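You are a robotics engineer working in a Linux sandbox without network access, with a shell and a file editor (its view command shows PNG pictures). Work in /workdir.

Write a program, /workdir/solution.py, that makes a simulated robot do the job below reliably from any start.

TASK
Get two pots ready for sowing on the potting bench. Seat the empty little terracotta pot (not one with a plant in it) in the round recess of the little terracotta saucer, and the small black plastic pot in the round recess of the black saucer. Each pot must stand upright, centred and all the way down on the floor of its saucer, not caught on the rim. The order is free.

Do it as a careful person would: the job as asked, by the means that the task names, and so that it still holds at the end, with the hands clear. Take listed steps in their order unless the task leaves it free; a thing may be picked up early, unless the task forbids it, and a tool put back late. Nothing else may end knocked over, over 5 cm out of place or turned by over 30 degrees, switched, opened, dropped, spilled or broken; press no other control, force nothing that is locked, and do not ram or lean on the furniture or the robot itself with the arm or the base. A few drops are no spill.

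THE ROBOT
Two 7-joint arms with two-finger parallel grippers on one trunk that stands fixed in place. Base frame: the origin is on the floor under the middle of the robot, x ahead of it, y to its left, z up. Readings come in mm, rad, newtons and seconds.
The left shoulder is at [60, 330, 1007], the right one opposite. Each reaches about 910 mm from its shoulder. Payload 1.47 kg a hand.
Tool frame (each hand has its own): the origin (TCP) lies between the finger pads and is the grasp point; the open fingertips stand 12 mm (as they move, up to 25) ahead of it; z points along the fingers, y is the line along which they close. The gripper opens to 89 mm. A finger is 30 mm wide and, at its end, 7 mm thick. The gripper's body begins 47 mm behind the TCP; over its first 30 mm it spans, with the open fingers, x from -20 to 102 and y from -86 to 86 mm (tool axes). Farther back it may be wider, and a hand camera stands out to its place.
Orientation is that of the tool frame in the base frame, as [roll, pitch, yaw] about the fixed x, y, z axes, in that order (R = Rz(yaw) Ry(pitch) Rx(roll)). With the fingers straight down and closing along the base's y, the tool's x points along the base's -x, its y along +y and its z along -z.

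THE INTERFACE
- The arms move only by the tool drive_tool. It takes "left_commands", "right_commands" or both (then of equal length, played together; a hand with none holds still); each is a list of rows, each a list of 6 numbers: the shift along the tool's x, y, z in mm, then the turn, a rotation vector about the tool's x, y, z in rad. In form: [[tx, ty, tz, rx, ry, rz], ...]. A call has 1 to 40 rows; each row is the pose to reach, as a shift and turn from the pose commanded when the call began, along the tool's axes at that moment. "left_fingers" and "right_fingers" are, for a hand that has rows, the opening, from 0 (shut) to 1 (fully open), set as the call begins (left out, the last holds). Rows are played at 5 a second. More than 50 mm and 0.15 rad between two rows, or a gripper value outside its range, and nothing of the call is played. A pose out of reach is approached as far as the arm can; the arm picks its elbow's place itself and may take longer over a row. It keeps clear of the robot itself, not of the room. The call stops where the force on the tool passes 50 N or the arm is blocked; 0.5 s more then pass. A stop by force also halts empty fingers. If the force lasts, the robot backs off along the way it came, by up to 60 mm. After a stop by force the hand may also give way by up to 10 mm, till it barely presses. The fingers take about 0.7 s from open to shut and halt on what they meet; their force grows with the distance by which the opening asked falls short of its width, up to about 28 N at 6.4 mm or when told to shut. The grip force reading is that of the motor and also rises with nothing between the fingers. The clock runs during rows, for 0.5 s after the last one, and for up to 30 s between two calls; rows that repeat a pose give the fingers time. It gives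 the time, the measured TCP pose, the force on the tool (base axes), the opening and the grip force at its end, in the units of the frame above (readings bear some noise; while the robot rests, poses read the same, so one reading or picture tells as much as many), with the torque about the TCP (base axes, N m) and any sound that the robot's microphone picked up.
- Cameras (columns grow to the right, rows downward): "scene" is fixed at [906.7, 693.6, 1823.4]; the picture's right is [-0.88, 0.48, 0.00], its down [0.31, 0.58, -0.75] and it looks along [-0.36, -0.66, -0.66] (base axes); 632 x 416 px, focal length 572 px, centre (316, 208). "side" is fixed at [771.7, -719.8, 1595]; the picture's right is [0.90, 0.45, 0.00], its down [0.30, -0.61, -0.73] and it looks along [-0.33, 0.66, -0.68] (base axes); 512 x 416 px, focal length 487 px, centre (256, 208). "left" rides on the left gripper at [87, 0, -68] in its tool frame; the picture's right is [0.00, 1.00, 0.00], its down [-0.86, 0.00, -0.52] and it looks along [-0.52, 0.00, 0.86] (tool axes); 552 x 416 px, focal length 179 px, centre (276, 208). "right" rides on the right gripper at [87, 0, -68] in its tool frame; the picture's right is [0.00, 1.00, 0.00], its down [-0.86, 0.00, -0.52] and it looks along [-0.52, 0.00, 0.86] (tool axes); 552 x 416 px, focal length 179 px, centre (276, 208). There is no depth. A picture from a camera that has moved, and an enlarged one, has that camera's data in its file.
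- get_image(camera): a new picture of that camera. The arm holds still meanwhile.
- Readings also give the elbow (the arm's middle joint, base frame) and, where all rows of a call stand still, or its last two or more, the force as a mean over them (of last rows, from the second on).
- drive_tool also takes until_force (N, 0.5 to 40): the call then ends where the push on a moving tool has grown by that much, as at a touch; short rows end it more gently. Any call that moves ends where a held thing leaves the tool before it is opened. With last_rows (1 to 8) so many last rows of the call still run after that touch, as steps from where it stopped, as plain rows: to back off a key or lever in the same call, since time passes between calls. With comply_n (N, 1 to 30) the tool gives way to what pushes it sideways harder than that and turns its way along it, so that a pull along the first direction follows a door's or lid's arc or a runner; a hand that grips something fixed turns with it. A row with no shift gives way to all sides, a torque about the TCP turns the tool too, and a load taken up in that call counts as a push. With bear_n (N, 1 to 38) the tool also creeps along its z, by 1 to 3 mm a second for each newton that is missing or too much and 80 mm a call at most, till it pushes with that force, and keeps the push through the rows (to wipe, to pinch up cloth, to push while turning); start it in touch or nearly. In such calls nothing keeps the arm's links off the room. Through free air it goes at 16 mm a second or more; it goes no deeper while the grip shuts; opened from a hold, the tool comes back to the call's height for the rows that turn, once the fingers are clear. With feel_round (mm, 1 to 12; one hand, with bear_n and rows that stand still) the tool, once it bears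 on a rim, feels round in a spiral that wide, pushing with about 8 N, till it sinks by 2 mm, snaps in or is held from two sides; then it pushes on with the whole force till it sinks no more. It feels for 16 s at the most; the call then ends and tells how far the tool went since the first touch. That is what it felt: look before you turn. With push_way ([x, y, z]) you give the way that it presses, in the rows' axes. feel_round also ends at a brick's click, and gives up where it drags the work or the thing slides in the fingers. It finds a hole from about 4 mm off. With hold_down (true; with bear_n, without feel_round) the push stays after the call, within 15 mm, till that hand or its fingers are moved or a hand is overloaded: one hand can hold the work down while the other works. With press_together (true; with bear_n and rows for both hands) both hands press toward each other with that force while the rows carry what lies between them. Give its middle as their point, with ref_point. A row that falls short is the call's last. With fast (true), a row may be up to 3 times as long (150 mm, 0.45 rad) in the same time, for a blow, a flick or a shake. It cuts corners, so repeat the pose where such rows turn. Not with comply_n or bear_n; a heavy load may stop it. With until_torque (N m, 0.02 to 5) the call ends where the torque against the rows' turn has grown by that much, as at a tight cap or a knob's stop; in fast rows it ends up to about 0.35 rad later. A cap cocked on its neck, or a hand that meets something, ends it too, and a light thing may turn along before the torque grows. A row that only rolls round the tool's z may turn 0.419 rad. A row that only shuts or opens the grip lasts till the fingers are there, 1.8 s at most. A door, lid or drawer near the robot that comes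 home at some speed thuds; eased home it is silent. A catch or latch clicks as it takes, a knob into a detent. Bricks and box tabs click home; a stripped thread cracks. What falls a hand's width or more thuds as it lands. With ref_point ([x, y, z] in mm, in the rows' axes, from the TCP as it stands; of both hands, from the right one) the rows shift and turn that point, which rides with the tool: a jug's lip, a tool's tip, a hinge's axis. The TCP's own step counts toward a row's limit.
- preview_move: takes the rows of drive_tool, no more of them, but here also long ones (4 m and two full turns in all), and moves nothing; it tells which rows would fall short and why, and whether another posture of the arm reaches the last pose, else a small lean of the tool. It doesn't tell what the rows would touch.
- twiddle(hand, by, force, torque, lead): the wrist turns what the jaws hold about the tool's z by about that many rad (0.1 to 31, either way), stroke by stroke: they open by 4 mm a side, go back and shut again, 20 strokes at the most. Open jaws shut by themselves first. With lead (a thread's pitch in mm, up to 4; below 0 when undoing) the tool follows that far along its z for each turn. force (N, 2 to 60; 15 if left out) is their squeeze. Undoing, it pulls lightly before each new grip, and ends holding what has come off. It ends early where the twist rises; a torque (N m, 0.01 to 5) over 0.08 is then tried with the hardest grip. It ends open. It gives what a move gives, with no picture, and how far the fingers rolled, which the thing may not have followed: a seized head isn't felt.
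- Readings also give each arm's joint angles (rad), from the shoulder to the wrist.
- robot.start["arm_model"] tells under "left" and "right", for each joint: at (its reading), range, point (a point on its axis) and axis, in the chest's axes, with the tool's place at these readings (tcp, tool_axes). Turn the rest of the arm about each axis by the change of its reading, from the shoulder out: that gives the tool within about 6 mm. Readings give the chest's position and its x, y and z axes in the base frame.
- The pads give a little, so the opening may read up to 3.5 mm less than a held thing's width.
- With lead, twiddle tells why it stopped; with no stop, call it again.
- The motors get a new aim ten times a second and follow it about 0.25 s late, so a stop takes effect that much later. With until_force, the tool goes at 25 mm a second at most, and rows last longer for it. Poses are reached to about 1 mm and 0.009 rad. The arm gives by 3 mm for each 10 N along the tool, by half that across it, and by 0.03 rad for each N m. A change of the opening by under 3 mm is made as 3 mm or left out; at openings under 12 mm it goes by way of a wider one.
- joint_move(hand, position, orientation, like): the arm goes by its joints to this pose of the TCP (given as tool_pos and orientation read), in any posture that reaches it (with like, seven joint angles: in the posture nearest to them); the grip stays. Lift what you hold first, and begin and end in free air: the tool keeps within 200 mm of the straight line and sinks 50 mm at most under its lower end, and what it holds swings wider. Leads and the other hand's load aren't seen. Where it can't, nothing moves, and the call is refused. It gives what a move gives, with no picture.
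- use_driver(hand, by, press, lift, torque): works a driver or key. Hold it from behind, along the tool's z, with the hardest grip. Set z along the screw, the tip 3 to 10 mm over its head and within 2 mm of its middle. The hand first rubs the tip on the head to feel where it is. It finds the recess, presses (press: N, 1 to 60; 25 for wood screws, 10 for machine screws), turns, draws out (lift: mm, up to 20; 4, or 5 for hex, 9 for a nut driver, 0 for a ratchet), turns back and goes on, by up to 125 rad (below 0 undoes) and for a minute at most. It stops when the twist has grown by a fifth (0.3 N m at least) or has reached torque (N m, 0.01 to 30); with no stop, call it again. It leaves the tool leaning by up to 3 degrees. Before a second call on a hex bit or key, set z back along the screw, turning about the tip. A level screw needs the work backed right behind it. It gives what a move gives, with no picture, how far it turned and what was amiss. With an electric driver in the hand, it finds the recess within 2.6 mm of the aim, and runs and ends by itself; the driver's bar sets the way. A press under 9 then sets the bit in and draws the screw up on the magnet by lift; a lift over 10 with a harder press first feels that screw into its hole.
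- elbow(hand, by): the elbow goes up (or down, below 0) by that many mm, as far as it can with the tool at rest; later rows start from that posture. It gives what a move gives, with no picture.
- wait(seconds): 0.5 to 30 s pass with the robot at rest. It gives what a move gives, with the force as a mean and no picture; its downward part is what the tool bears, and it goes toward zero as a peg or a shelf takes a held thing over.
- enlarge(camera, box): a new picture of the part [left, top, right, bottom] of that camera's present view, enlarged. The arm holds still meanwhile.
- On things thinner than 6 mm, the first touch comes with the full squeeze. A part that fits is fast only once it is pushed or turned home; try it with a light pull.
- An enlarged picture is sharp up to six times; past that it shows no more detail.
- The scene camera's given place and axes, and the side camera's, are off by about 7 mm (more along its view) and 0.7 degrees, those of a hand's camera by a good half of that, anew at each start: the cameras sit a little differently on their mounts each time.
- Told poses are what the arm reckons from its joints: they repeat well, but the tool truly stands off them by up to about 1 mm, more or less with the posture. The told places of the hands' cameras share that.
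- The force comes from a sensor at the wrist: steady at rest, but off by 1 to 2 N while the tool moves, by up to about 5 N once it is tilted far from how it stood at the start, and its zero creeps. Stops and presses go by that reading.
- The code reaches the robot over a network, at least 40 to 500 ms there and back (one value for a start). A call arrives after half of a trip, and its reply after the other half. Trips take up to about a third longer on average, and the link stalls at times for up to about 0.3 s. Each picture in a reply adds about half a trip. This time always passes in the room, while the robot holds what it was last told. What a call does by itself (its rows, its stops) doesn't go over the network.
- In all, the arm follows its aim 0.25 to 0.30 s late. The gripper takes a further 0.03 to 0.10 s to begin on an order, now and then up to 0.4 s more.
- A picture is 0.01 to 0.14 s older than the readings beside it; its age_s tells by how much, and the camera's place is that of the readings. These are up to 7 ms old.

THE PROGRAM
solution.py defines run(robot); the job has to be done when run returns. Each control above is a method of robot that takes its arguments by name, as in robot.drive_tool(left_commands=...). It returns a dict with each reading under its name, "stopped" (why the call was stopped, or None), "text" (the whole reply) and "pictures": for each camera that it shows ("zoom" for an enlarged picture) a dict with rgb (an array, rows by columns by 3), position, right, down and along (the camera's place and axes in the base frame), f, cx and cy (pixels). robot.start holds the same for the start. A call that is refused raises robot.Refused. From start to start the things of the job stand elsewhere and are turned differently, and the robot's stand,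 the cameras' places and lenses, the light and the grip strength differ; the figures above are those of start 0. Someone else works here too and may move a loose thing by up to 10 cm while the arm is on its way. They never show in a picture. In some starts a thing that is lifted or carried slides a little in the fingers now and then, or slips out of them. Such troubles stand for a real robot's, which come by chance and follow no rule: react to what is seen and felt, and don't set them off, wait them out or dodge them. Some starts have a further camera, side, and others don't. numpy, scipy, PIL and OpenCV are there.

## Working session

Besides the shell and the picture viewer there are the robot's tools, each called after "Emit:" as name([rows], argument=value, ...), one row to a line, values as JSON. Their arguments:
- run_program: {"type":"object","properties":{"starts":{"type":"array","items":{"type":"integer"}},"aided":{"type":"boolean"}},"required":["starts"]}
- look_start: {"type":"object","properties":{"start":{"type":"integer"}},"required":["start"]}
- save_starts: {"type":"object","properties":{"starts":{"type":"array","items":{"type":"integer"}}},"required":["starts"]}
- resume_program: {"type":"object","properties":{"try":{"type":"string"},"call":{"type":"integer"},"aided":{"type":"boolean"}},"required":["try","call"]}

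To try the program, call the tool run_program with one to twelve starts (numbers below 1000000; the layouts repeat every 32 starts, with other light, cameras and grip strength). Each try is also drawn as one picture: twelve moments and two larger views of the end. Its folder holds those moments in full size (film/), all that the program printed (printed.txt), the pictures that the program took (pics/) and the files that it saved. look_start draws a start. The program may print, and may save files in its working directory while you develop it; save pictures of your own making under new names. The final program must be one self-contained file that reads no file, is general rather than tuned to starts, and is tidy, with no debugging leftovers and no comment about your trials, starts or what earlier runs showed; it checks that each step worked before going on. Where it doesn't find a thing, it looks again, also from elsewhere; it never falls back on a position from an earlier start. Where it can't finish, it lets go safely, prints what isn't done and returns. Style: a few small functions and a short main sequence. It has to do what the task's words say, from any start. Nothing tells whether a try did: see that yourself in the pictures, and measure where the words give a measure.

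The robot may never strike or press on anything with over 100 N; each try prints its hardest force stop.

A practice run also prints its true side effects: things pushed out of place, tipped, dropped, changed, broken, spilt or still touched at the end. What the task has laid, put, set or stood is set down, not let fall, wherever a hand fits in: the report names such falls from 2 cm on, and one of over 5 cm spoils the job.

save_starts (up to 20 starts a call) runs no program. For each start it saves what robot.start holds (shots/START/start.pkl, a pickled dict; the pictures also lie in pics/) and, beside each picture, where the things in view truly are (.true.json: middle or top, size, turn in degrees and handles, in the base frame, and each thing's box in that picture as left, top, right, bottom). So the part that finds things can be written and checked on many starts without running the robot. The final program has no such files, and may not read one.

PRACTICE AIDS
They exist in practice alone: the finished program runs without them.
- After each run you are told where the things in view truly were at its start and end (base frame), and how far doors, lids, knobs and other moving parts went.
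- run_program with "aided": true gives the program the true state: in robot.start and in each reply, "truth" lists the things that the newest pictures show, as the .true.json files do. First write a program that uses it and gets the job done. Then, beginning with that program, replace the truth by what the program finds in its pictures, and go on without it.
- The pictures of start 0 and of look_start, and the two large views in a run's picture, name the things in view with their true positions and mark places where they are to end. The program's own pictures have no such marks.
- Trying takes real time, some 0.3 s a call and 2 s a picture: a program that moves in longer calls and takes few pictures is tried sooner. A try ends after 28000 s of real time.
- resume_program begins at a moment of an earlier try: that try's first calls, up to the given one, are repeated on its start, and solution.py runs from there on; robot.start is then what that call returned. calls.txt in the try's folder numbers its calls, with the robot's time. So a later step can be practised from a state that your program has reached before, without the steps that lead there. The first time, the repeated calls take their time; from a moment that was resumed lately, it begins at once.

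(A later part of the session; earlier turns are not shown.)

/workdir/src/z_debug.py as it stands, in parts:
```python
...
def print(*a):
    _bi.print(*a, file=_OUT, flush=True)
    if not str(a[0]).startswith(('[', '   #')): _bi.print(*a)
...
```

View /workdir/v/a.png

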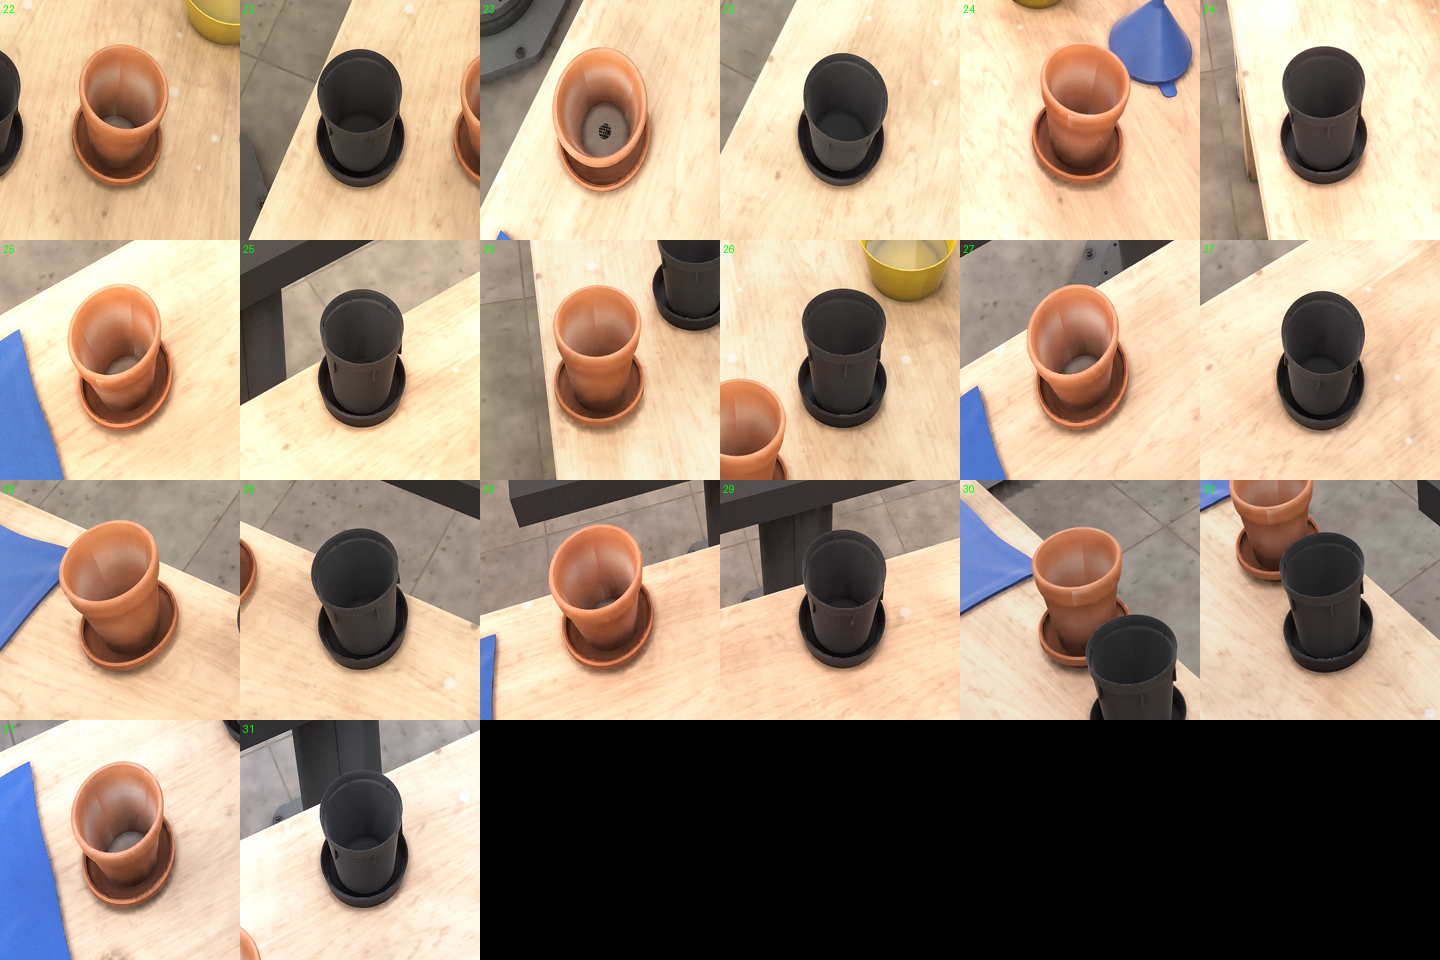

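Emit:
run_program(starts=[70001,70006,70011,70016,70021,70026,70031,70036,70041,70046,70051,70056], aided=false)

```text
start 70001: the program ran to its end; ended at 91 s after 71 calls; force stops 0; side effects: none; picture: runs/019_start70001/film.png
truly, at the start (base frame, mm): little clay pot middle [565.0, 173.0, 930.0], turned 42.0 degrees; clay saucer top [577.0, -155.0, 886.0], turned -155.0 degrees; small plastic plant pot middle [773.0, -133.0, 928.0], turned 4.0 degrees; black saucer top [547.0, 5.0, 884.0], turned -107.0 degrees; scrubbing brush middle [599.0, 603.0, 922.0], turned -70.0 degrees; white measuring bowl middle [600.0, 390.0, 906.0], turned 0.0 degrees; little clay saucer middle [577.0, -155.0, 890.0], turned -155.0 degrees; black saucer middle [547.0, 5.0, 890.0], turned -107.0 degrees
truly, at the end (base frame, mm): little clay pot middle [577.0, -155.0, 936.0], turned 26.0 degrees; clay saucer top [577.0, -155.0, 886.0], turned -155.0 degrees; small plastic plant pot middle [547.0, 5.0, 932.0], turned 3.0 degrees; black saucer top [547.0, 5.0, 884.0], turned -107.0 degrees; scrubbing brush middle [599.0, 603.0, 922.0], turned -70.0 degrees; white measuring bowl middle [600.0, 390.0, 906.0], turned 0.0 degrees
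truly, parts that move: right potting bench drawer slides from 0 (shut) to 385 (open) mm: 0 at the start, 0 to 0 on the way, 0 at the end; left potting bench drawer slides from 0 (shut) to 385 (open) mm: 0 at the start, 0 to 0 on the way, 0 at the end
The clay pot is seated in the clay saucer.
The black pot is seated in the black saucer.

start 70006: the program ran to its end; ended at 95 s after 71 calls; force stops 0; side effects: none; picture: runs/019_start70006/film.png
truly, at the start (base frame, mm): little clay pot middle [577.0, 135.0, 930.0], turned 95.0 degrees; clay saucer top [715.0, -129.0, 886.0], turned -176.0 degrees; small plastic plant pot middle [787.0, -376.0, 928.0], turned -70.0 degrees; black saucer top [547.0, -190.0, 884.0], turned -146.0 degrees; scrubbing brush middle [599.0, 553.0, 922.0], turned -70.0 degrees; white measuring bowl middle [600.0, 340.0, 906.0], turned 0.0 degrees; black saucer middle [547.0, -190.0, 890.0], turned -146.0 degrees; red cup of grit middle [790.0, 420.0, 935.0], turned 0.0 degrees
truly, at the end (base frame, mm): little clay pot middle [715.0, -129.0, 936.0], turned 63.0 degrees; clay saucer top [715.0, -129.0, 886.0], turned -176.0 degrees; small plastic plant pot middle [546.0, -190.0, 932.0], turned -84.0 degrees; black saucer top [547.0, -190.0, 884.0], turned -146.0 degrees; scrubbing brush middle [599.0, 553.0, 922.0], turned -70.0 degrees
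truly, parts that move: left potting bench drawer slides from 0 (shut) to 385 (open) mm: 0 at the start, 0 to 0 on the way, 0 at the end; plant food pump slides from 0 (shut) to 13 (open) mm: -0 at the start, -0 to -0 on the way, -0 at the end
The clay pot is seated in the clay saucer.
The black pot is seated in the black saucer.

start 70011: the program ran to its end; ended at 96 s after 81 calls; force stops 0; side effects: none; picture: runs/019_start70011/film.png
truly, at the start (base frame, mm): little clay pot middle [569.0, 162.0, 930.0], turned -177.0 degrees; clay saucer top [564.0, -346.0, 886.0], turned -154.0 degrees; small plastic plant pot middle [762.0, -214.0, 928.0], turned 155.0 degrees; black saucer top [640.0, -14.0, 884.0], turned 128.0 degrees; little clay saucer middle [564.0, -346.0, 890.0], turned -154.0 degrees; black saucer middle [640.0, -14.0, 890.0], turned 128.0 degrees; white measuring bowl middle [600.0, 340.0, 906.0], turned 0.0 degrees
truly, at the end (base frame, mm): little clay pot middle [564.0, -345.0, 936.0], turned 106.0 degrees; clay saucer top [564.0, -346.0, 886.0], turned -154.0 degrees; small plastic plant pot middle [640.0, -15.0, 932.0], turned 158.0 degrees; black saucer top [640.0, -14.0, 884.0], turned 128.0 degrees; scrubbing brush middle [599.0, 553.0, 922.0], turned -70.0 degrees; little clay saucer middle [564.0, -346.0, 890.0], turned -154.0 degrees
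truly, parts that move: left potting bench drawer slides from 0 (shut) to 385 (open) mm: 0 at the start, 0 to 0 on the way, 0 at the end; plant food pump slides from 0 (shut) to 13 (open) mm: -0 at the start, -0 to -0 on the way, -0 at the end
The clay pot is seated in the clay saucer.
The black pot is seated in the black saucer.

start 70016: the program ran to its end; ended at 98 s after 76 calls; force stops 0; side effects: none; picture: runs/019_start70016/film.png
truly, at the start (base frame, mm): little clay pot middle [528.0, 93.0, 930.0], turned -63.0 degrees; clay saucer top [551.0, -387.0, 886.0], turned 177.0 degrees; small plastic plant pot middle [747.0, -242.0, 928.0], turned -85.0 degrees; black saucer top [652.0, -84.0, 884.0], turned 152.0 degrees; little clay saucer middle [551.0, -387.0, 890.0], turned 177.0 degrees; black saucer middle [652.0, -84.0, 890.0], turned 152.0 degrees; white measuring bowl middle [600.0, 340.0, 906.0], turned 0.0 degrees
truly, at the end (base frame, mm): little clay pot middle [551.0, -387.0, 936.0], turned -168.0 degrees; clay saucer top [551.0, -387.0, 886.0], turned 177.0 degrees; small plastic plant pot middle [652.0, -85.0, 932.0], turned -70.0 degrees; black saucer top [652.0, -84.0, 884.0], turned 152.0 degrees; scrubbing brush middle [599.0, 553.0, 922.0], turned -70.0 degrees; little clay saucer middle [551.0, -387.0, 890.0], turned 177.0 degrees
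truly, parts that move: left potting bench drawer slides from 0 (shut) to 385 (open) mm: 0 at the start, 0 to 0 on the way, 0 at the end
The clay pot is seated in the clay saucer.
The black pot is seated in the black saucer.

start 70021: the program ran to its end; ended at 90 s after 72 calls; force stops 0; side effects: none; picture: runs/019_start70021/film.png
truly, at the start (base frame, mm): little clay pot middle [522.0, 177.0, 930.0], turned -116.0 degrees; clay saucer top [576.0, -350.0, 886.0], turned 67.0 degrees; small plastic plant pot middle [764.0, -106.0, 928.0], turned 31.0 degrees; black saucer top [526.0, -149.0, 884.0], turned -10.0 degrees; black saucer middle [526.0, -149.0, 890.0], turned -10.0 degrees; little clay saucer middle [576.0, -350.0, 890.0], turned 67.0 degrees; white measuring bowl middle [600.0, 340.0, 906.0], turned 0.0 degrees
truly, at the end (base frame, mm): little clay pot middle [576.0, -350.0, 936.0], turned 139.0 degrees; clay saucer top [576.0, -350.0, 886.0], turned 67.0 degrees; small plastic plant pot middle [526.0, -148.0, 932.0], turned 32.0 degrees; black saucer top [526.0, -149.0, 884.0], turned -10.0 degrees; scrubbing brush middle [599.0, 553.0, 922.0], turned -70.0 degrees; little clay saucer middle [576.0, -350.0, 890.0], turned 67.0 degrees
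truly, parts that move: plant food pump slides from 0 (shut) to 13 (open) mm: -0 at the start, -0 to -0 on the way, -0 at the end; right potting bench drawer slides from 0 (shut) to 385 (open) mm: 0 at the start, 0 to 0 on the way, 0 at the end; left potting bench drawer slides from 0 (shut) to 385 (open) mm: 0 at the start, 0 to 0 on the way, 0 at the end
The clay pot is seated in the clay saucer.
The black pot is seated in the black saucer.

start 70026: the program ran to its end; ended at 107 s after 79 calls; force stops 0; side effects: none; picture: runs/019_start70026/film.png
truly, at the start (base frame, mm): little clay pot middle [556.0, 147.0, 930.0], turned 110.0 degrees; clay saucer top [547.0, -339.0, 886.0], turned 127.0 degrees; small plastic plant pot middle [811.0, -247.0, 928.0], turned 83.0 degrees; black saucer top [561.0, -138.0, 884.0], turned 23.0 degrees; scrubbing brush middle [599.0, 553.0, 922.0], turned -70.0 degrees; black saucer middle [561.0, -138.0, 890.0], turned 23.0 degrees; little clay saucer middle [547.0, -339.0, 890.0], turned 127.0 degrees; white measuring bowl middle [600.0, 340.0, 906.0], turned 0.0 degrees
truly, at the end (base frame, mm): little clay pot middle [547.0, -340.0, 936.0], turned 37.0 degrees; clay saucer top [547.0, -339.0, 886.0], turned 127.0 degrees; small plastic plant pot middle [562.0, -139.0, 932.0], turned 132.0 degrees; black saucer top [561.0, -138.0, 884.0], turned 23.0 degrees; scrubbing brush middle [599.0, 553.0, 922.0], turned -70.0 degrees; little clay saucer middle [547.0, -339.0, 890.0], turned 127.0 degrees
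truly, parts that move: left potting bench drawer slides from 0 (shut) to 385 (open) mm: 0 at the start, 0 to 0 on the way, 0 at the end; plant food pump slides from 0 (shut) to 13 (open) mm: -0 at the start, -0 to -0 on the way, -0 at the end
The clay pot is seated in the clay saucer.
The black pot is seated in the black saucer.

start 70031: the program ran to its end; ended at 150 s after 90 calls; force stops 0; side effects: none; picture: runs/019_start70031/film.png
truly, at the start (base frame, mm): little clay pot middle [594.0, 167.0, 930.0], turned -22.0 degrees; clay saucer top [560.0, -279.0, 886.0], turned -61.0 degrees; small plastic plant pot middle [758.0, -287.0, 928.0], turned -75.0 degrees; black saucer top [609.0, -100.0, 884.0], turned 116.0 degrees; little clay saucer middle [560.0, -279.0, 890.0], turned -61.0 degrees; black saucer middle [609.0, -100.0, 890.0], turned 116.0 degrees; white measuring bowl middle [600.0, 340.0, 906.0], turned 0.0 degrees; yellow bowl of vinegar middle [834.0, 180.0, 910.0], turned 0.0 degrees
truly, at the end (base frame, mm): little clay pot middle [559.0, -280.0, 936.0], turned -65.0 degrees; clay saucer top [560.0, -279.0, 886.0], turned -61.0 degrees; small plastic plant pot middle [610.0, -99.0, 932.0], turned -24.0 degrees; black saucer top [609.0, -100.0, 884.0], turned 116.0 degrees; scrubbing brush middle [599.0, 553.0, 922.0], turned -70.0 degrees
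truly, parts that move: right potting bench drawer slides from 0 (shut) to 385 (open) mm: 0 at the start, 0 to 0 on the way, 0 at the end; left potting bench drawer slides from 0 (shut) to 385 (open) mm: 0 at the start, 0 to 0 on the way, 0 at the end; plant food pump slides from 0 (shut) to 13 (open) mm: -0 at the start, -0 to -0 on the way, -0 at the end
Looking again: the black pot is not in front of the fingers
The clay pot is seated in the clay saucer.
The black pot is seated in the black saucer.

start 70036: the program ran to its end; ended at 118 s after 76 calls; force stops 0; side effects: none; picture: runs/019_start70036/film.png
truly, at the start (base frame, mm): little clay pot middle [633.0, 30.0, 930.0], turned -159.0 degrees; clay saucer top [608.0, -413.0, 886.0], turned -153.0 degrees; small plastic plant pot middle [787.0, -365.0, 928.0], turned -94.0 degrees; black saucer top [658.0, -159.0, 884.0], turned -173.0 degrees; little clay saucer middle [608.0, -413.0, 890.0], turned -153.0 degrees; black saucer middle [658.0, -159.0, 890.0], turned -173.0 degrees; white measuring bowl middle [600.0, 290.0, 906.0], turned 0.0 degrees
truly, at the end (base frame, mm): little clay pot middle [608.0, -413.0, 936.0], turned 125.0 degrees; clay saucer top [608.0, -413.0, 886.0], turned -153.0 degrees; small plastic plant pot middle [658.0, -161.0, 932.0], turned -63.0 degrees; black saucer top [658.0, -159.0, 884.0], turned -173.0 degrees; scrubbing brush middle [599.0, 503.0, 922.0], turned -70.0 degrees; little clay saucer middle [608.0, -413.0, 890.0], turned -153.0 degrees
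truly, parts that move: left potting bench drawer slides from 0 (shut) to 385 (open) mm: 0 at the start, 0 to 0 on the way, 0 at the end; plant food pump slides from 0 (shut) to 13 (open) mm: -0 at the start, -0 to -0 on the way, -0 at the end
The clay pot is seated in the clay saucer.
The black pot is seated in the black saucer.

start 70041: the program ran to its end; ended at 108 s after 81 calls; force stops 0; side effects: none; picture: runs/019_start70041/film.png
truly, at the start (base frame, mm): little clay pot middle [607.0, 122.0, 930.0], turned 60.0 degrees; clay saucer top [629.0, -418.0, 886.0], turned 94.0 degrees; small plastic plant pot middle [787.0, -282.0, 928.0], turned -45.0 degrees; black saucer top [524.0, -51.0, 884.0], turned -120.0 degrees; black saucer middle [524.0, -51.0, 890.0], turned -120.0 degrees; little clay saucer middle [629.0, -418.0, 890.0], turned 94.0 degrees; white measuring bowl middle [600.0, 290.0, 906.0], turned 0.0 degrees
truly, at the end (base frame, mm): little clay pot middle [629.0, -418.0, 936.0], turned 15.0 degrees; clay saucer top [629.0, -418.0, 886.0], turned 94.0 degrees; small plastic plant pot middle [524.0, -50.0, 932.0], turned -14.0 degrees; black saucer top [524.0, -51.0, 884.0], turned -120.0 degrees; scrubbing brush middle [599.0, 503.0, 922.0], turned -70.0 degrees
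truly, parts that move: left potting bench drawer slides from 0 (shut) to 385 (open) mm: 0 at the start, 0 to 0 on the way, 0 at the end; plant food pump slides from 0 (shut) to 13 (open) mm: -0 at the start, -0 to -0 on the way, -0 at the end
The clay pot is seated in the clay saucer.
The black pot is seated in the black saucer.

start 70046: the program ran to its end; ended at 85 s after 71 calls; force stops 0; side effects: none; picture: runs/019_start70046/film.png
truly, at the start (base frame, mm): little clay pot middle [563.0, 66.0, 930.0], turned 177.0 degrees; clay saucer top [524.0, -324.0, 886.0], turned -93.0 degrees; small plastic plant pot middle [728.0, -297.0, 928.0], turned 139.0 degrees; black saucer top [560.0, -167.0, 884.0], turned -147.0 degrees; scrubbing brush middle [599.0, 553.0, 922.0], turned -70.0 degrees; little clay saucer middle [524.0, -324.0, 890.0], turned -93.0 degrees; white measuring bowl middle [600.0, 340.0, 906.0], turned 0.0 degrees; black saucer middle [560.0, -167.0, 890.0], turned -147.0 degrees; red cup of grit middle [790.0, 420.0, 935.0], turned 0.0 degrees
truly, at the end (base frame, mm): little clay pot middle [524.0, -324.0, 936.0], turned 178.0 degrees; clay saucer top [524.0, -324.0, 886.0], turned -92.0 degrees; small plastic plant pot middle [560.0, -167.0, 932.0], turned 154.0 degrees; black saucer top [560.0, -167.0, 884.0], turned -147.0 degrees; scrubbing brush middle [599.0, 553.0, 922.0], turned -70.0 degrees; little clay saucer middle [524.0, -324.0, 890.0], turned -92.0 degrees
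truly, parts that move: right potting bench drawer slides from 0 (shut) to 385 (open) mm: 0 at the start, 0 to 0 on the way, 0 at the end; plant food pump slides from 0 (shut) to 13 (open) mm: -0 at the start, -0 to -0 on the way, -0 at the end
The clay pot is seated in the clay saucer.
The black pot is seated in the black saucer.

start 70051: the program ran to its end; ended at 133 s after 80 calls; force stops 0; side effects: none; picture: runs/019_start70051/film.png
truly, at the start (base frame, mm): little clay pot middle [546.0, 69.0, 930.0], turned 114.0 degrees; clay saucer top [672.0, -314.0, 886.0], turned -26.0 degrees; small plastic plant pot middle [763.0, -45.0, 928.0], turned -72.0 degrees; black saucer top [574.0, -122.0, 884.0], turned 55.0 degrees; black saucer middle [574.0, -122.0, 890.0], turned 55.0 degrees; white measuring bowl middle [600.0, 340.0, 906.0], turned 0.0 degrees; little clay saucer middle [672.0, -314.0, 890.0], turned -26.0 degrees
truly, at the end (base frame, mm): little clay pot middle [673.0, -314.0, 936.0], turned 67.0 degrees; clay saucer top [672.0, -314.0, 886.0], turned -26.0 degrees; small plastic plant pot middle [574.0, -122.0, 932.0], turned -34.0 degrees; black saucer top [574.0, -122.0, 884.0], turned 55.0 degrees; scrubbing brush middle [599.0, 553.0, 922.0], turned -70.0 degrees
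truly, parts that move: plant food pump slides from 0 (shut) to 13 (open) mm: -0 at the start, -0 to -0 on the way, -0 at the end; left potting bench drawer slides from 0 (shut) to 385 (open) mm: 0 at the start, 0 to 0 on the way, 0 at the end; right potting bench drawer slides from 0 (shut) to 385 (open) mm: 0 at the start, 0 to 0 on the way, 0 at the end
The clay pot is seated in the clay saucer.
The black pot is seated in the black saucer.

start 70056: the program ran to its end; ended at 106 s after 76 calls; force stops 0; side effects: none; picture: runs/019_start70056/film.png
truly, at the start (base frame, mm): little clay pot middle [762.0, 30.0, 930.0], turned -177.0 degrees; clay saucer top [527.0, -375.0, 886.0], turned -108.0 degrees; small plastic plant pot middle [822.0, -308.0, 928.0], turned -6.0 degrees; black saucer top [832.0, -105.0, 884.0], turned 90.0 degrees; little clay saucer middle [527.0, -375.0, 890.0], turned -108.0 degrees; white measuring bowl middle [600.0, 340.0, 906.0], turned 0.0 degrees
truly, at the end (base frame, mm): little clay pot middle [527.0, -374.0, 936.0], turned 85.0 degrees; clay saucer top [527.0, -375.0, 886.0], turned -108.0 degrees; small plastic plant pot middle [831.0, -106.0, 932.0], turned 48.0 degrees; black saucer top [832.0, -105.0, 884.0], turned 90.0 degrees; little clay saucer middle [527.0, -375.0, 890.0], turned -108.0 degrees; scrubbing brush middle [599.0, 553.0, 922.0], turned -70.0 degrees
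truly, parts that move: plant food pump slides from 0 (shut) to 13 (open) mm: -0 at the start, -0 to -0 on the way, -0 at the end; left potting bench drawer slides from 0 (shut) to 385 (open) mm: 0 at the start, 0 to 0 on the way, 0 at the end; right potting bench drawer slides from 0 (shut) to 385 (open) mm: 0 at the start, 0 to 0 on the way, 0 at the end
The clay pot is seated in the clay saucer.
The black pot is seated in the black saucer.
```

```bash
cd /workdir && python - <<'E'
import glob,numpy as np
from PIL import Image,ImageDraw
P=sorted(glob.glob('runs/019_start70031/pics/*.png')); print([p.split('/')[-1][:-4] for p in P])
S=[p for p in P if 'scene' in p]
T=[]
for f in S[:6]:
    im=Image.open(f).convert('RGB').resize((474,312)); ImageDraw.Draw(im).text((3,3),f.split('/')[-1],fill=(0,255,0)); T.append(np.array(im))
while len(T)%3: T.append(T[0]*0)
Image.fromarray(np.vstack([np.hstack(T[i:i+3]) for i in range(0,len(T),3)])).save('v/a.png')
E
md5sum solution.py runs/019_start70031/solution.py; for d in runs/018_* runs/019_*; do grep -c drive_tool $d/calls.txt; done | tr '\n' ' '
```

```text
['000_left', '000_right', '000_scene', '000_side', '006_scene', '007_side', '008_right', '010_right', '017_scene', '018_side', '019_left', '020_right', '023_scene', '024_side', '025_right', '027_right', '030_right', '035_right', '036_zoom', '037_zoom', '040_right', '041_zoom', '042_zoom', '044_right', '045_zoom', '046_zoom', '053_right', '054_zoom', '055_zoom', '058_scene', '059_side', '060_right', '062_right', '065_right', '070_right', '071_zoom', '072_zoom', '075_right', '076_zoom', '077_zoom', '079_right', '080_zoom', '081_zoom', '084_right', '085_zoom', '086_zoom', '092_right', '093_zoom', '094_zoom', '101_scene', '102_side', '103_left', '104_right', '105_zoom', '106_zoom',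 '107_zoom', '108_zoom']
2d1b5cf189e3ee924b8ef28052901347  solution.py
2d1b5cf189e3ee924b8ef28052901347  runs/019_start70031/solution.py
29 31 29 29 31 31 29 30 31 31 29 29 33 31 30 31 37 31 33 29 32 31 
```

View /workdir/v/a.png

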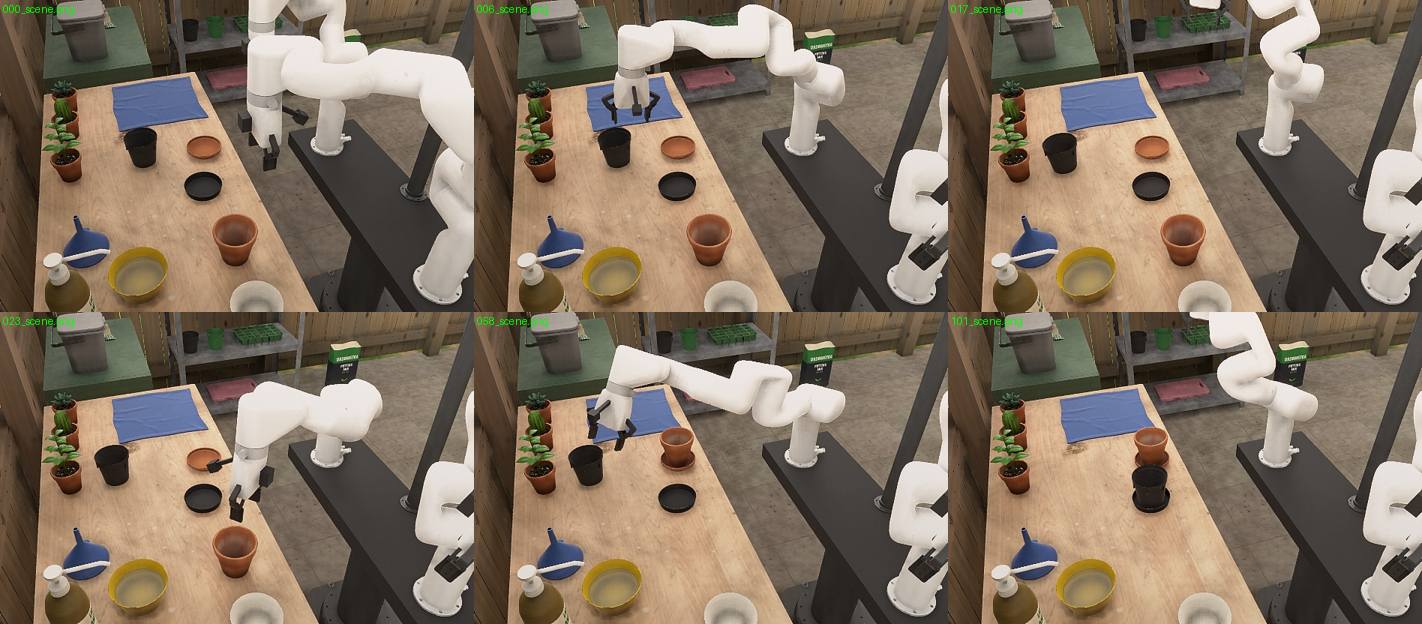

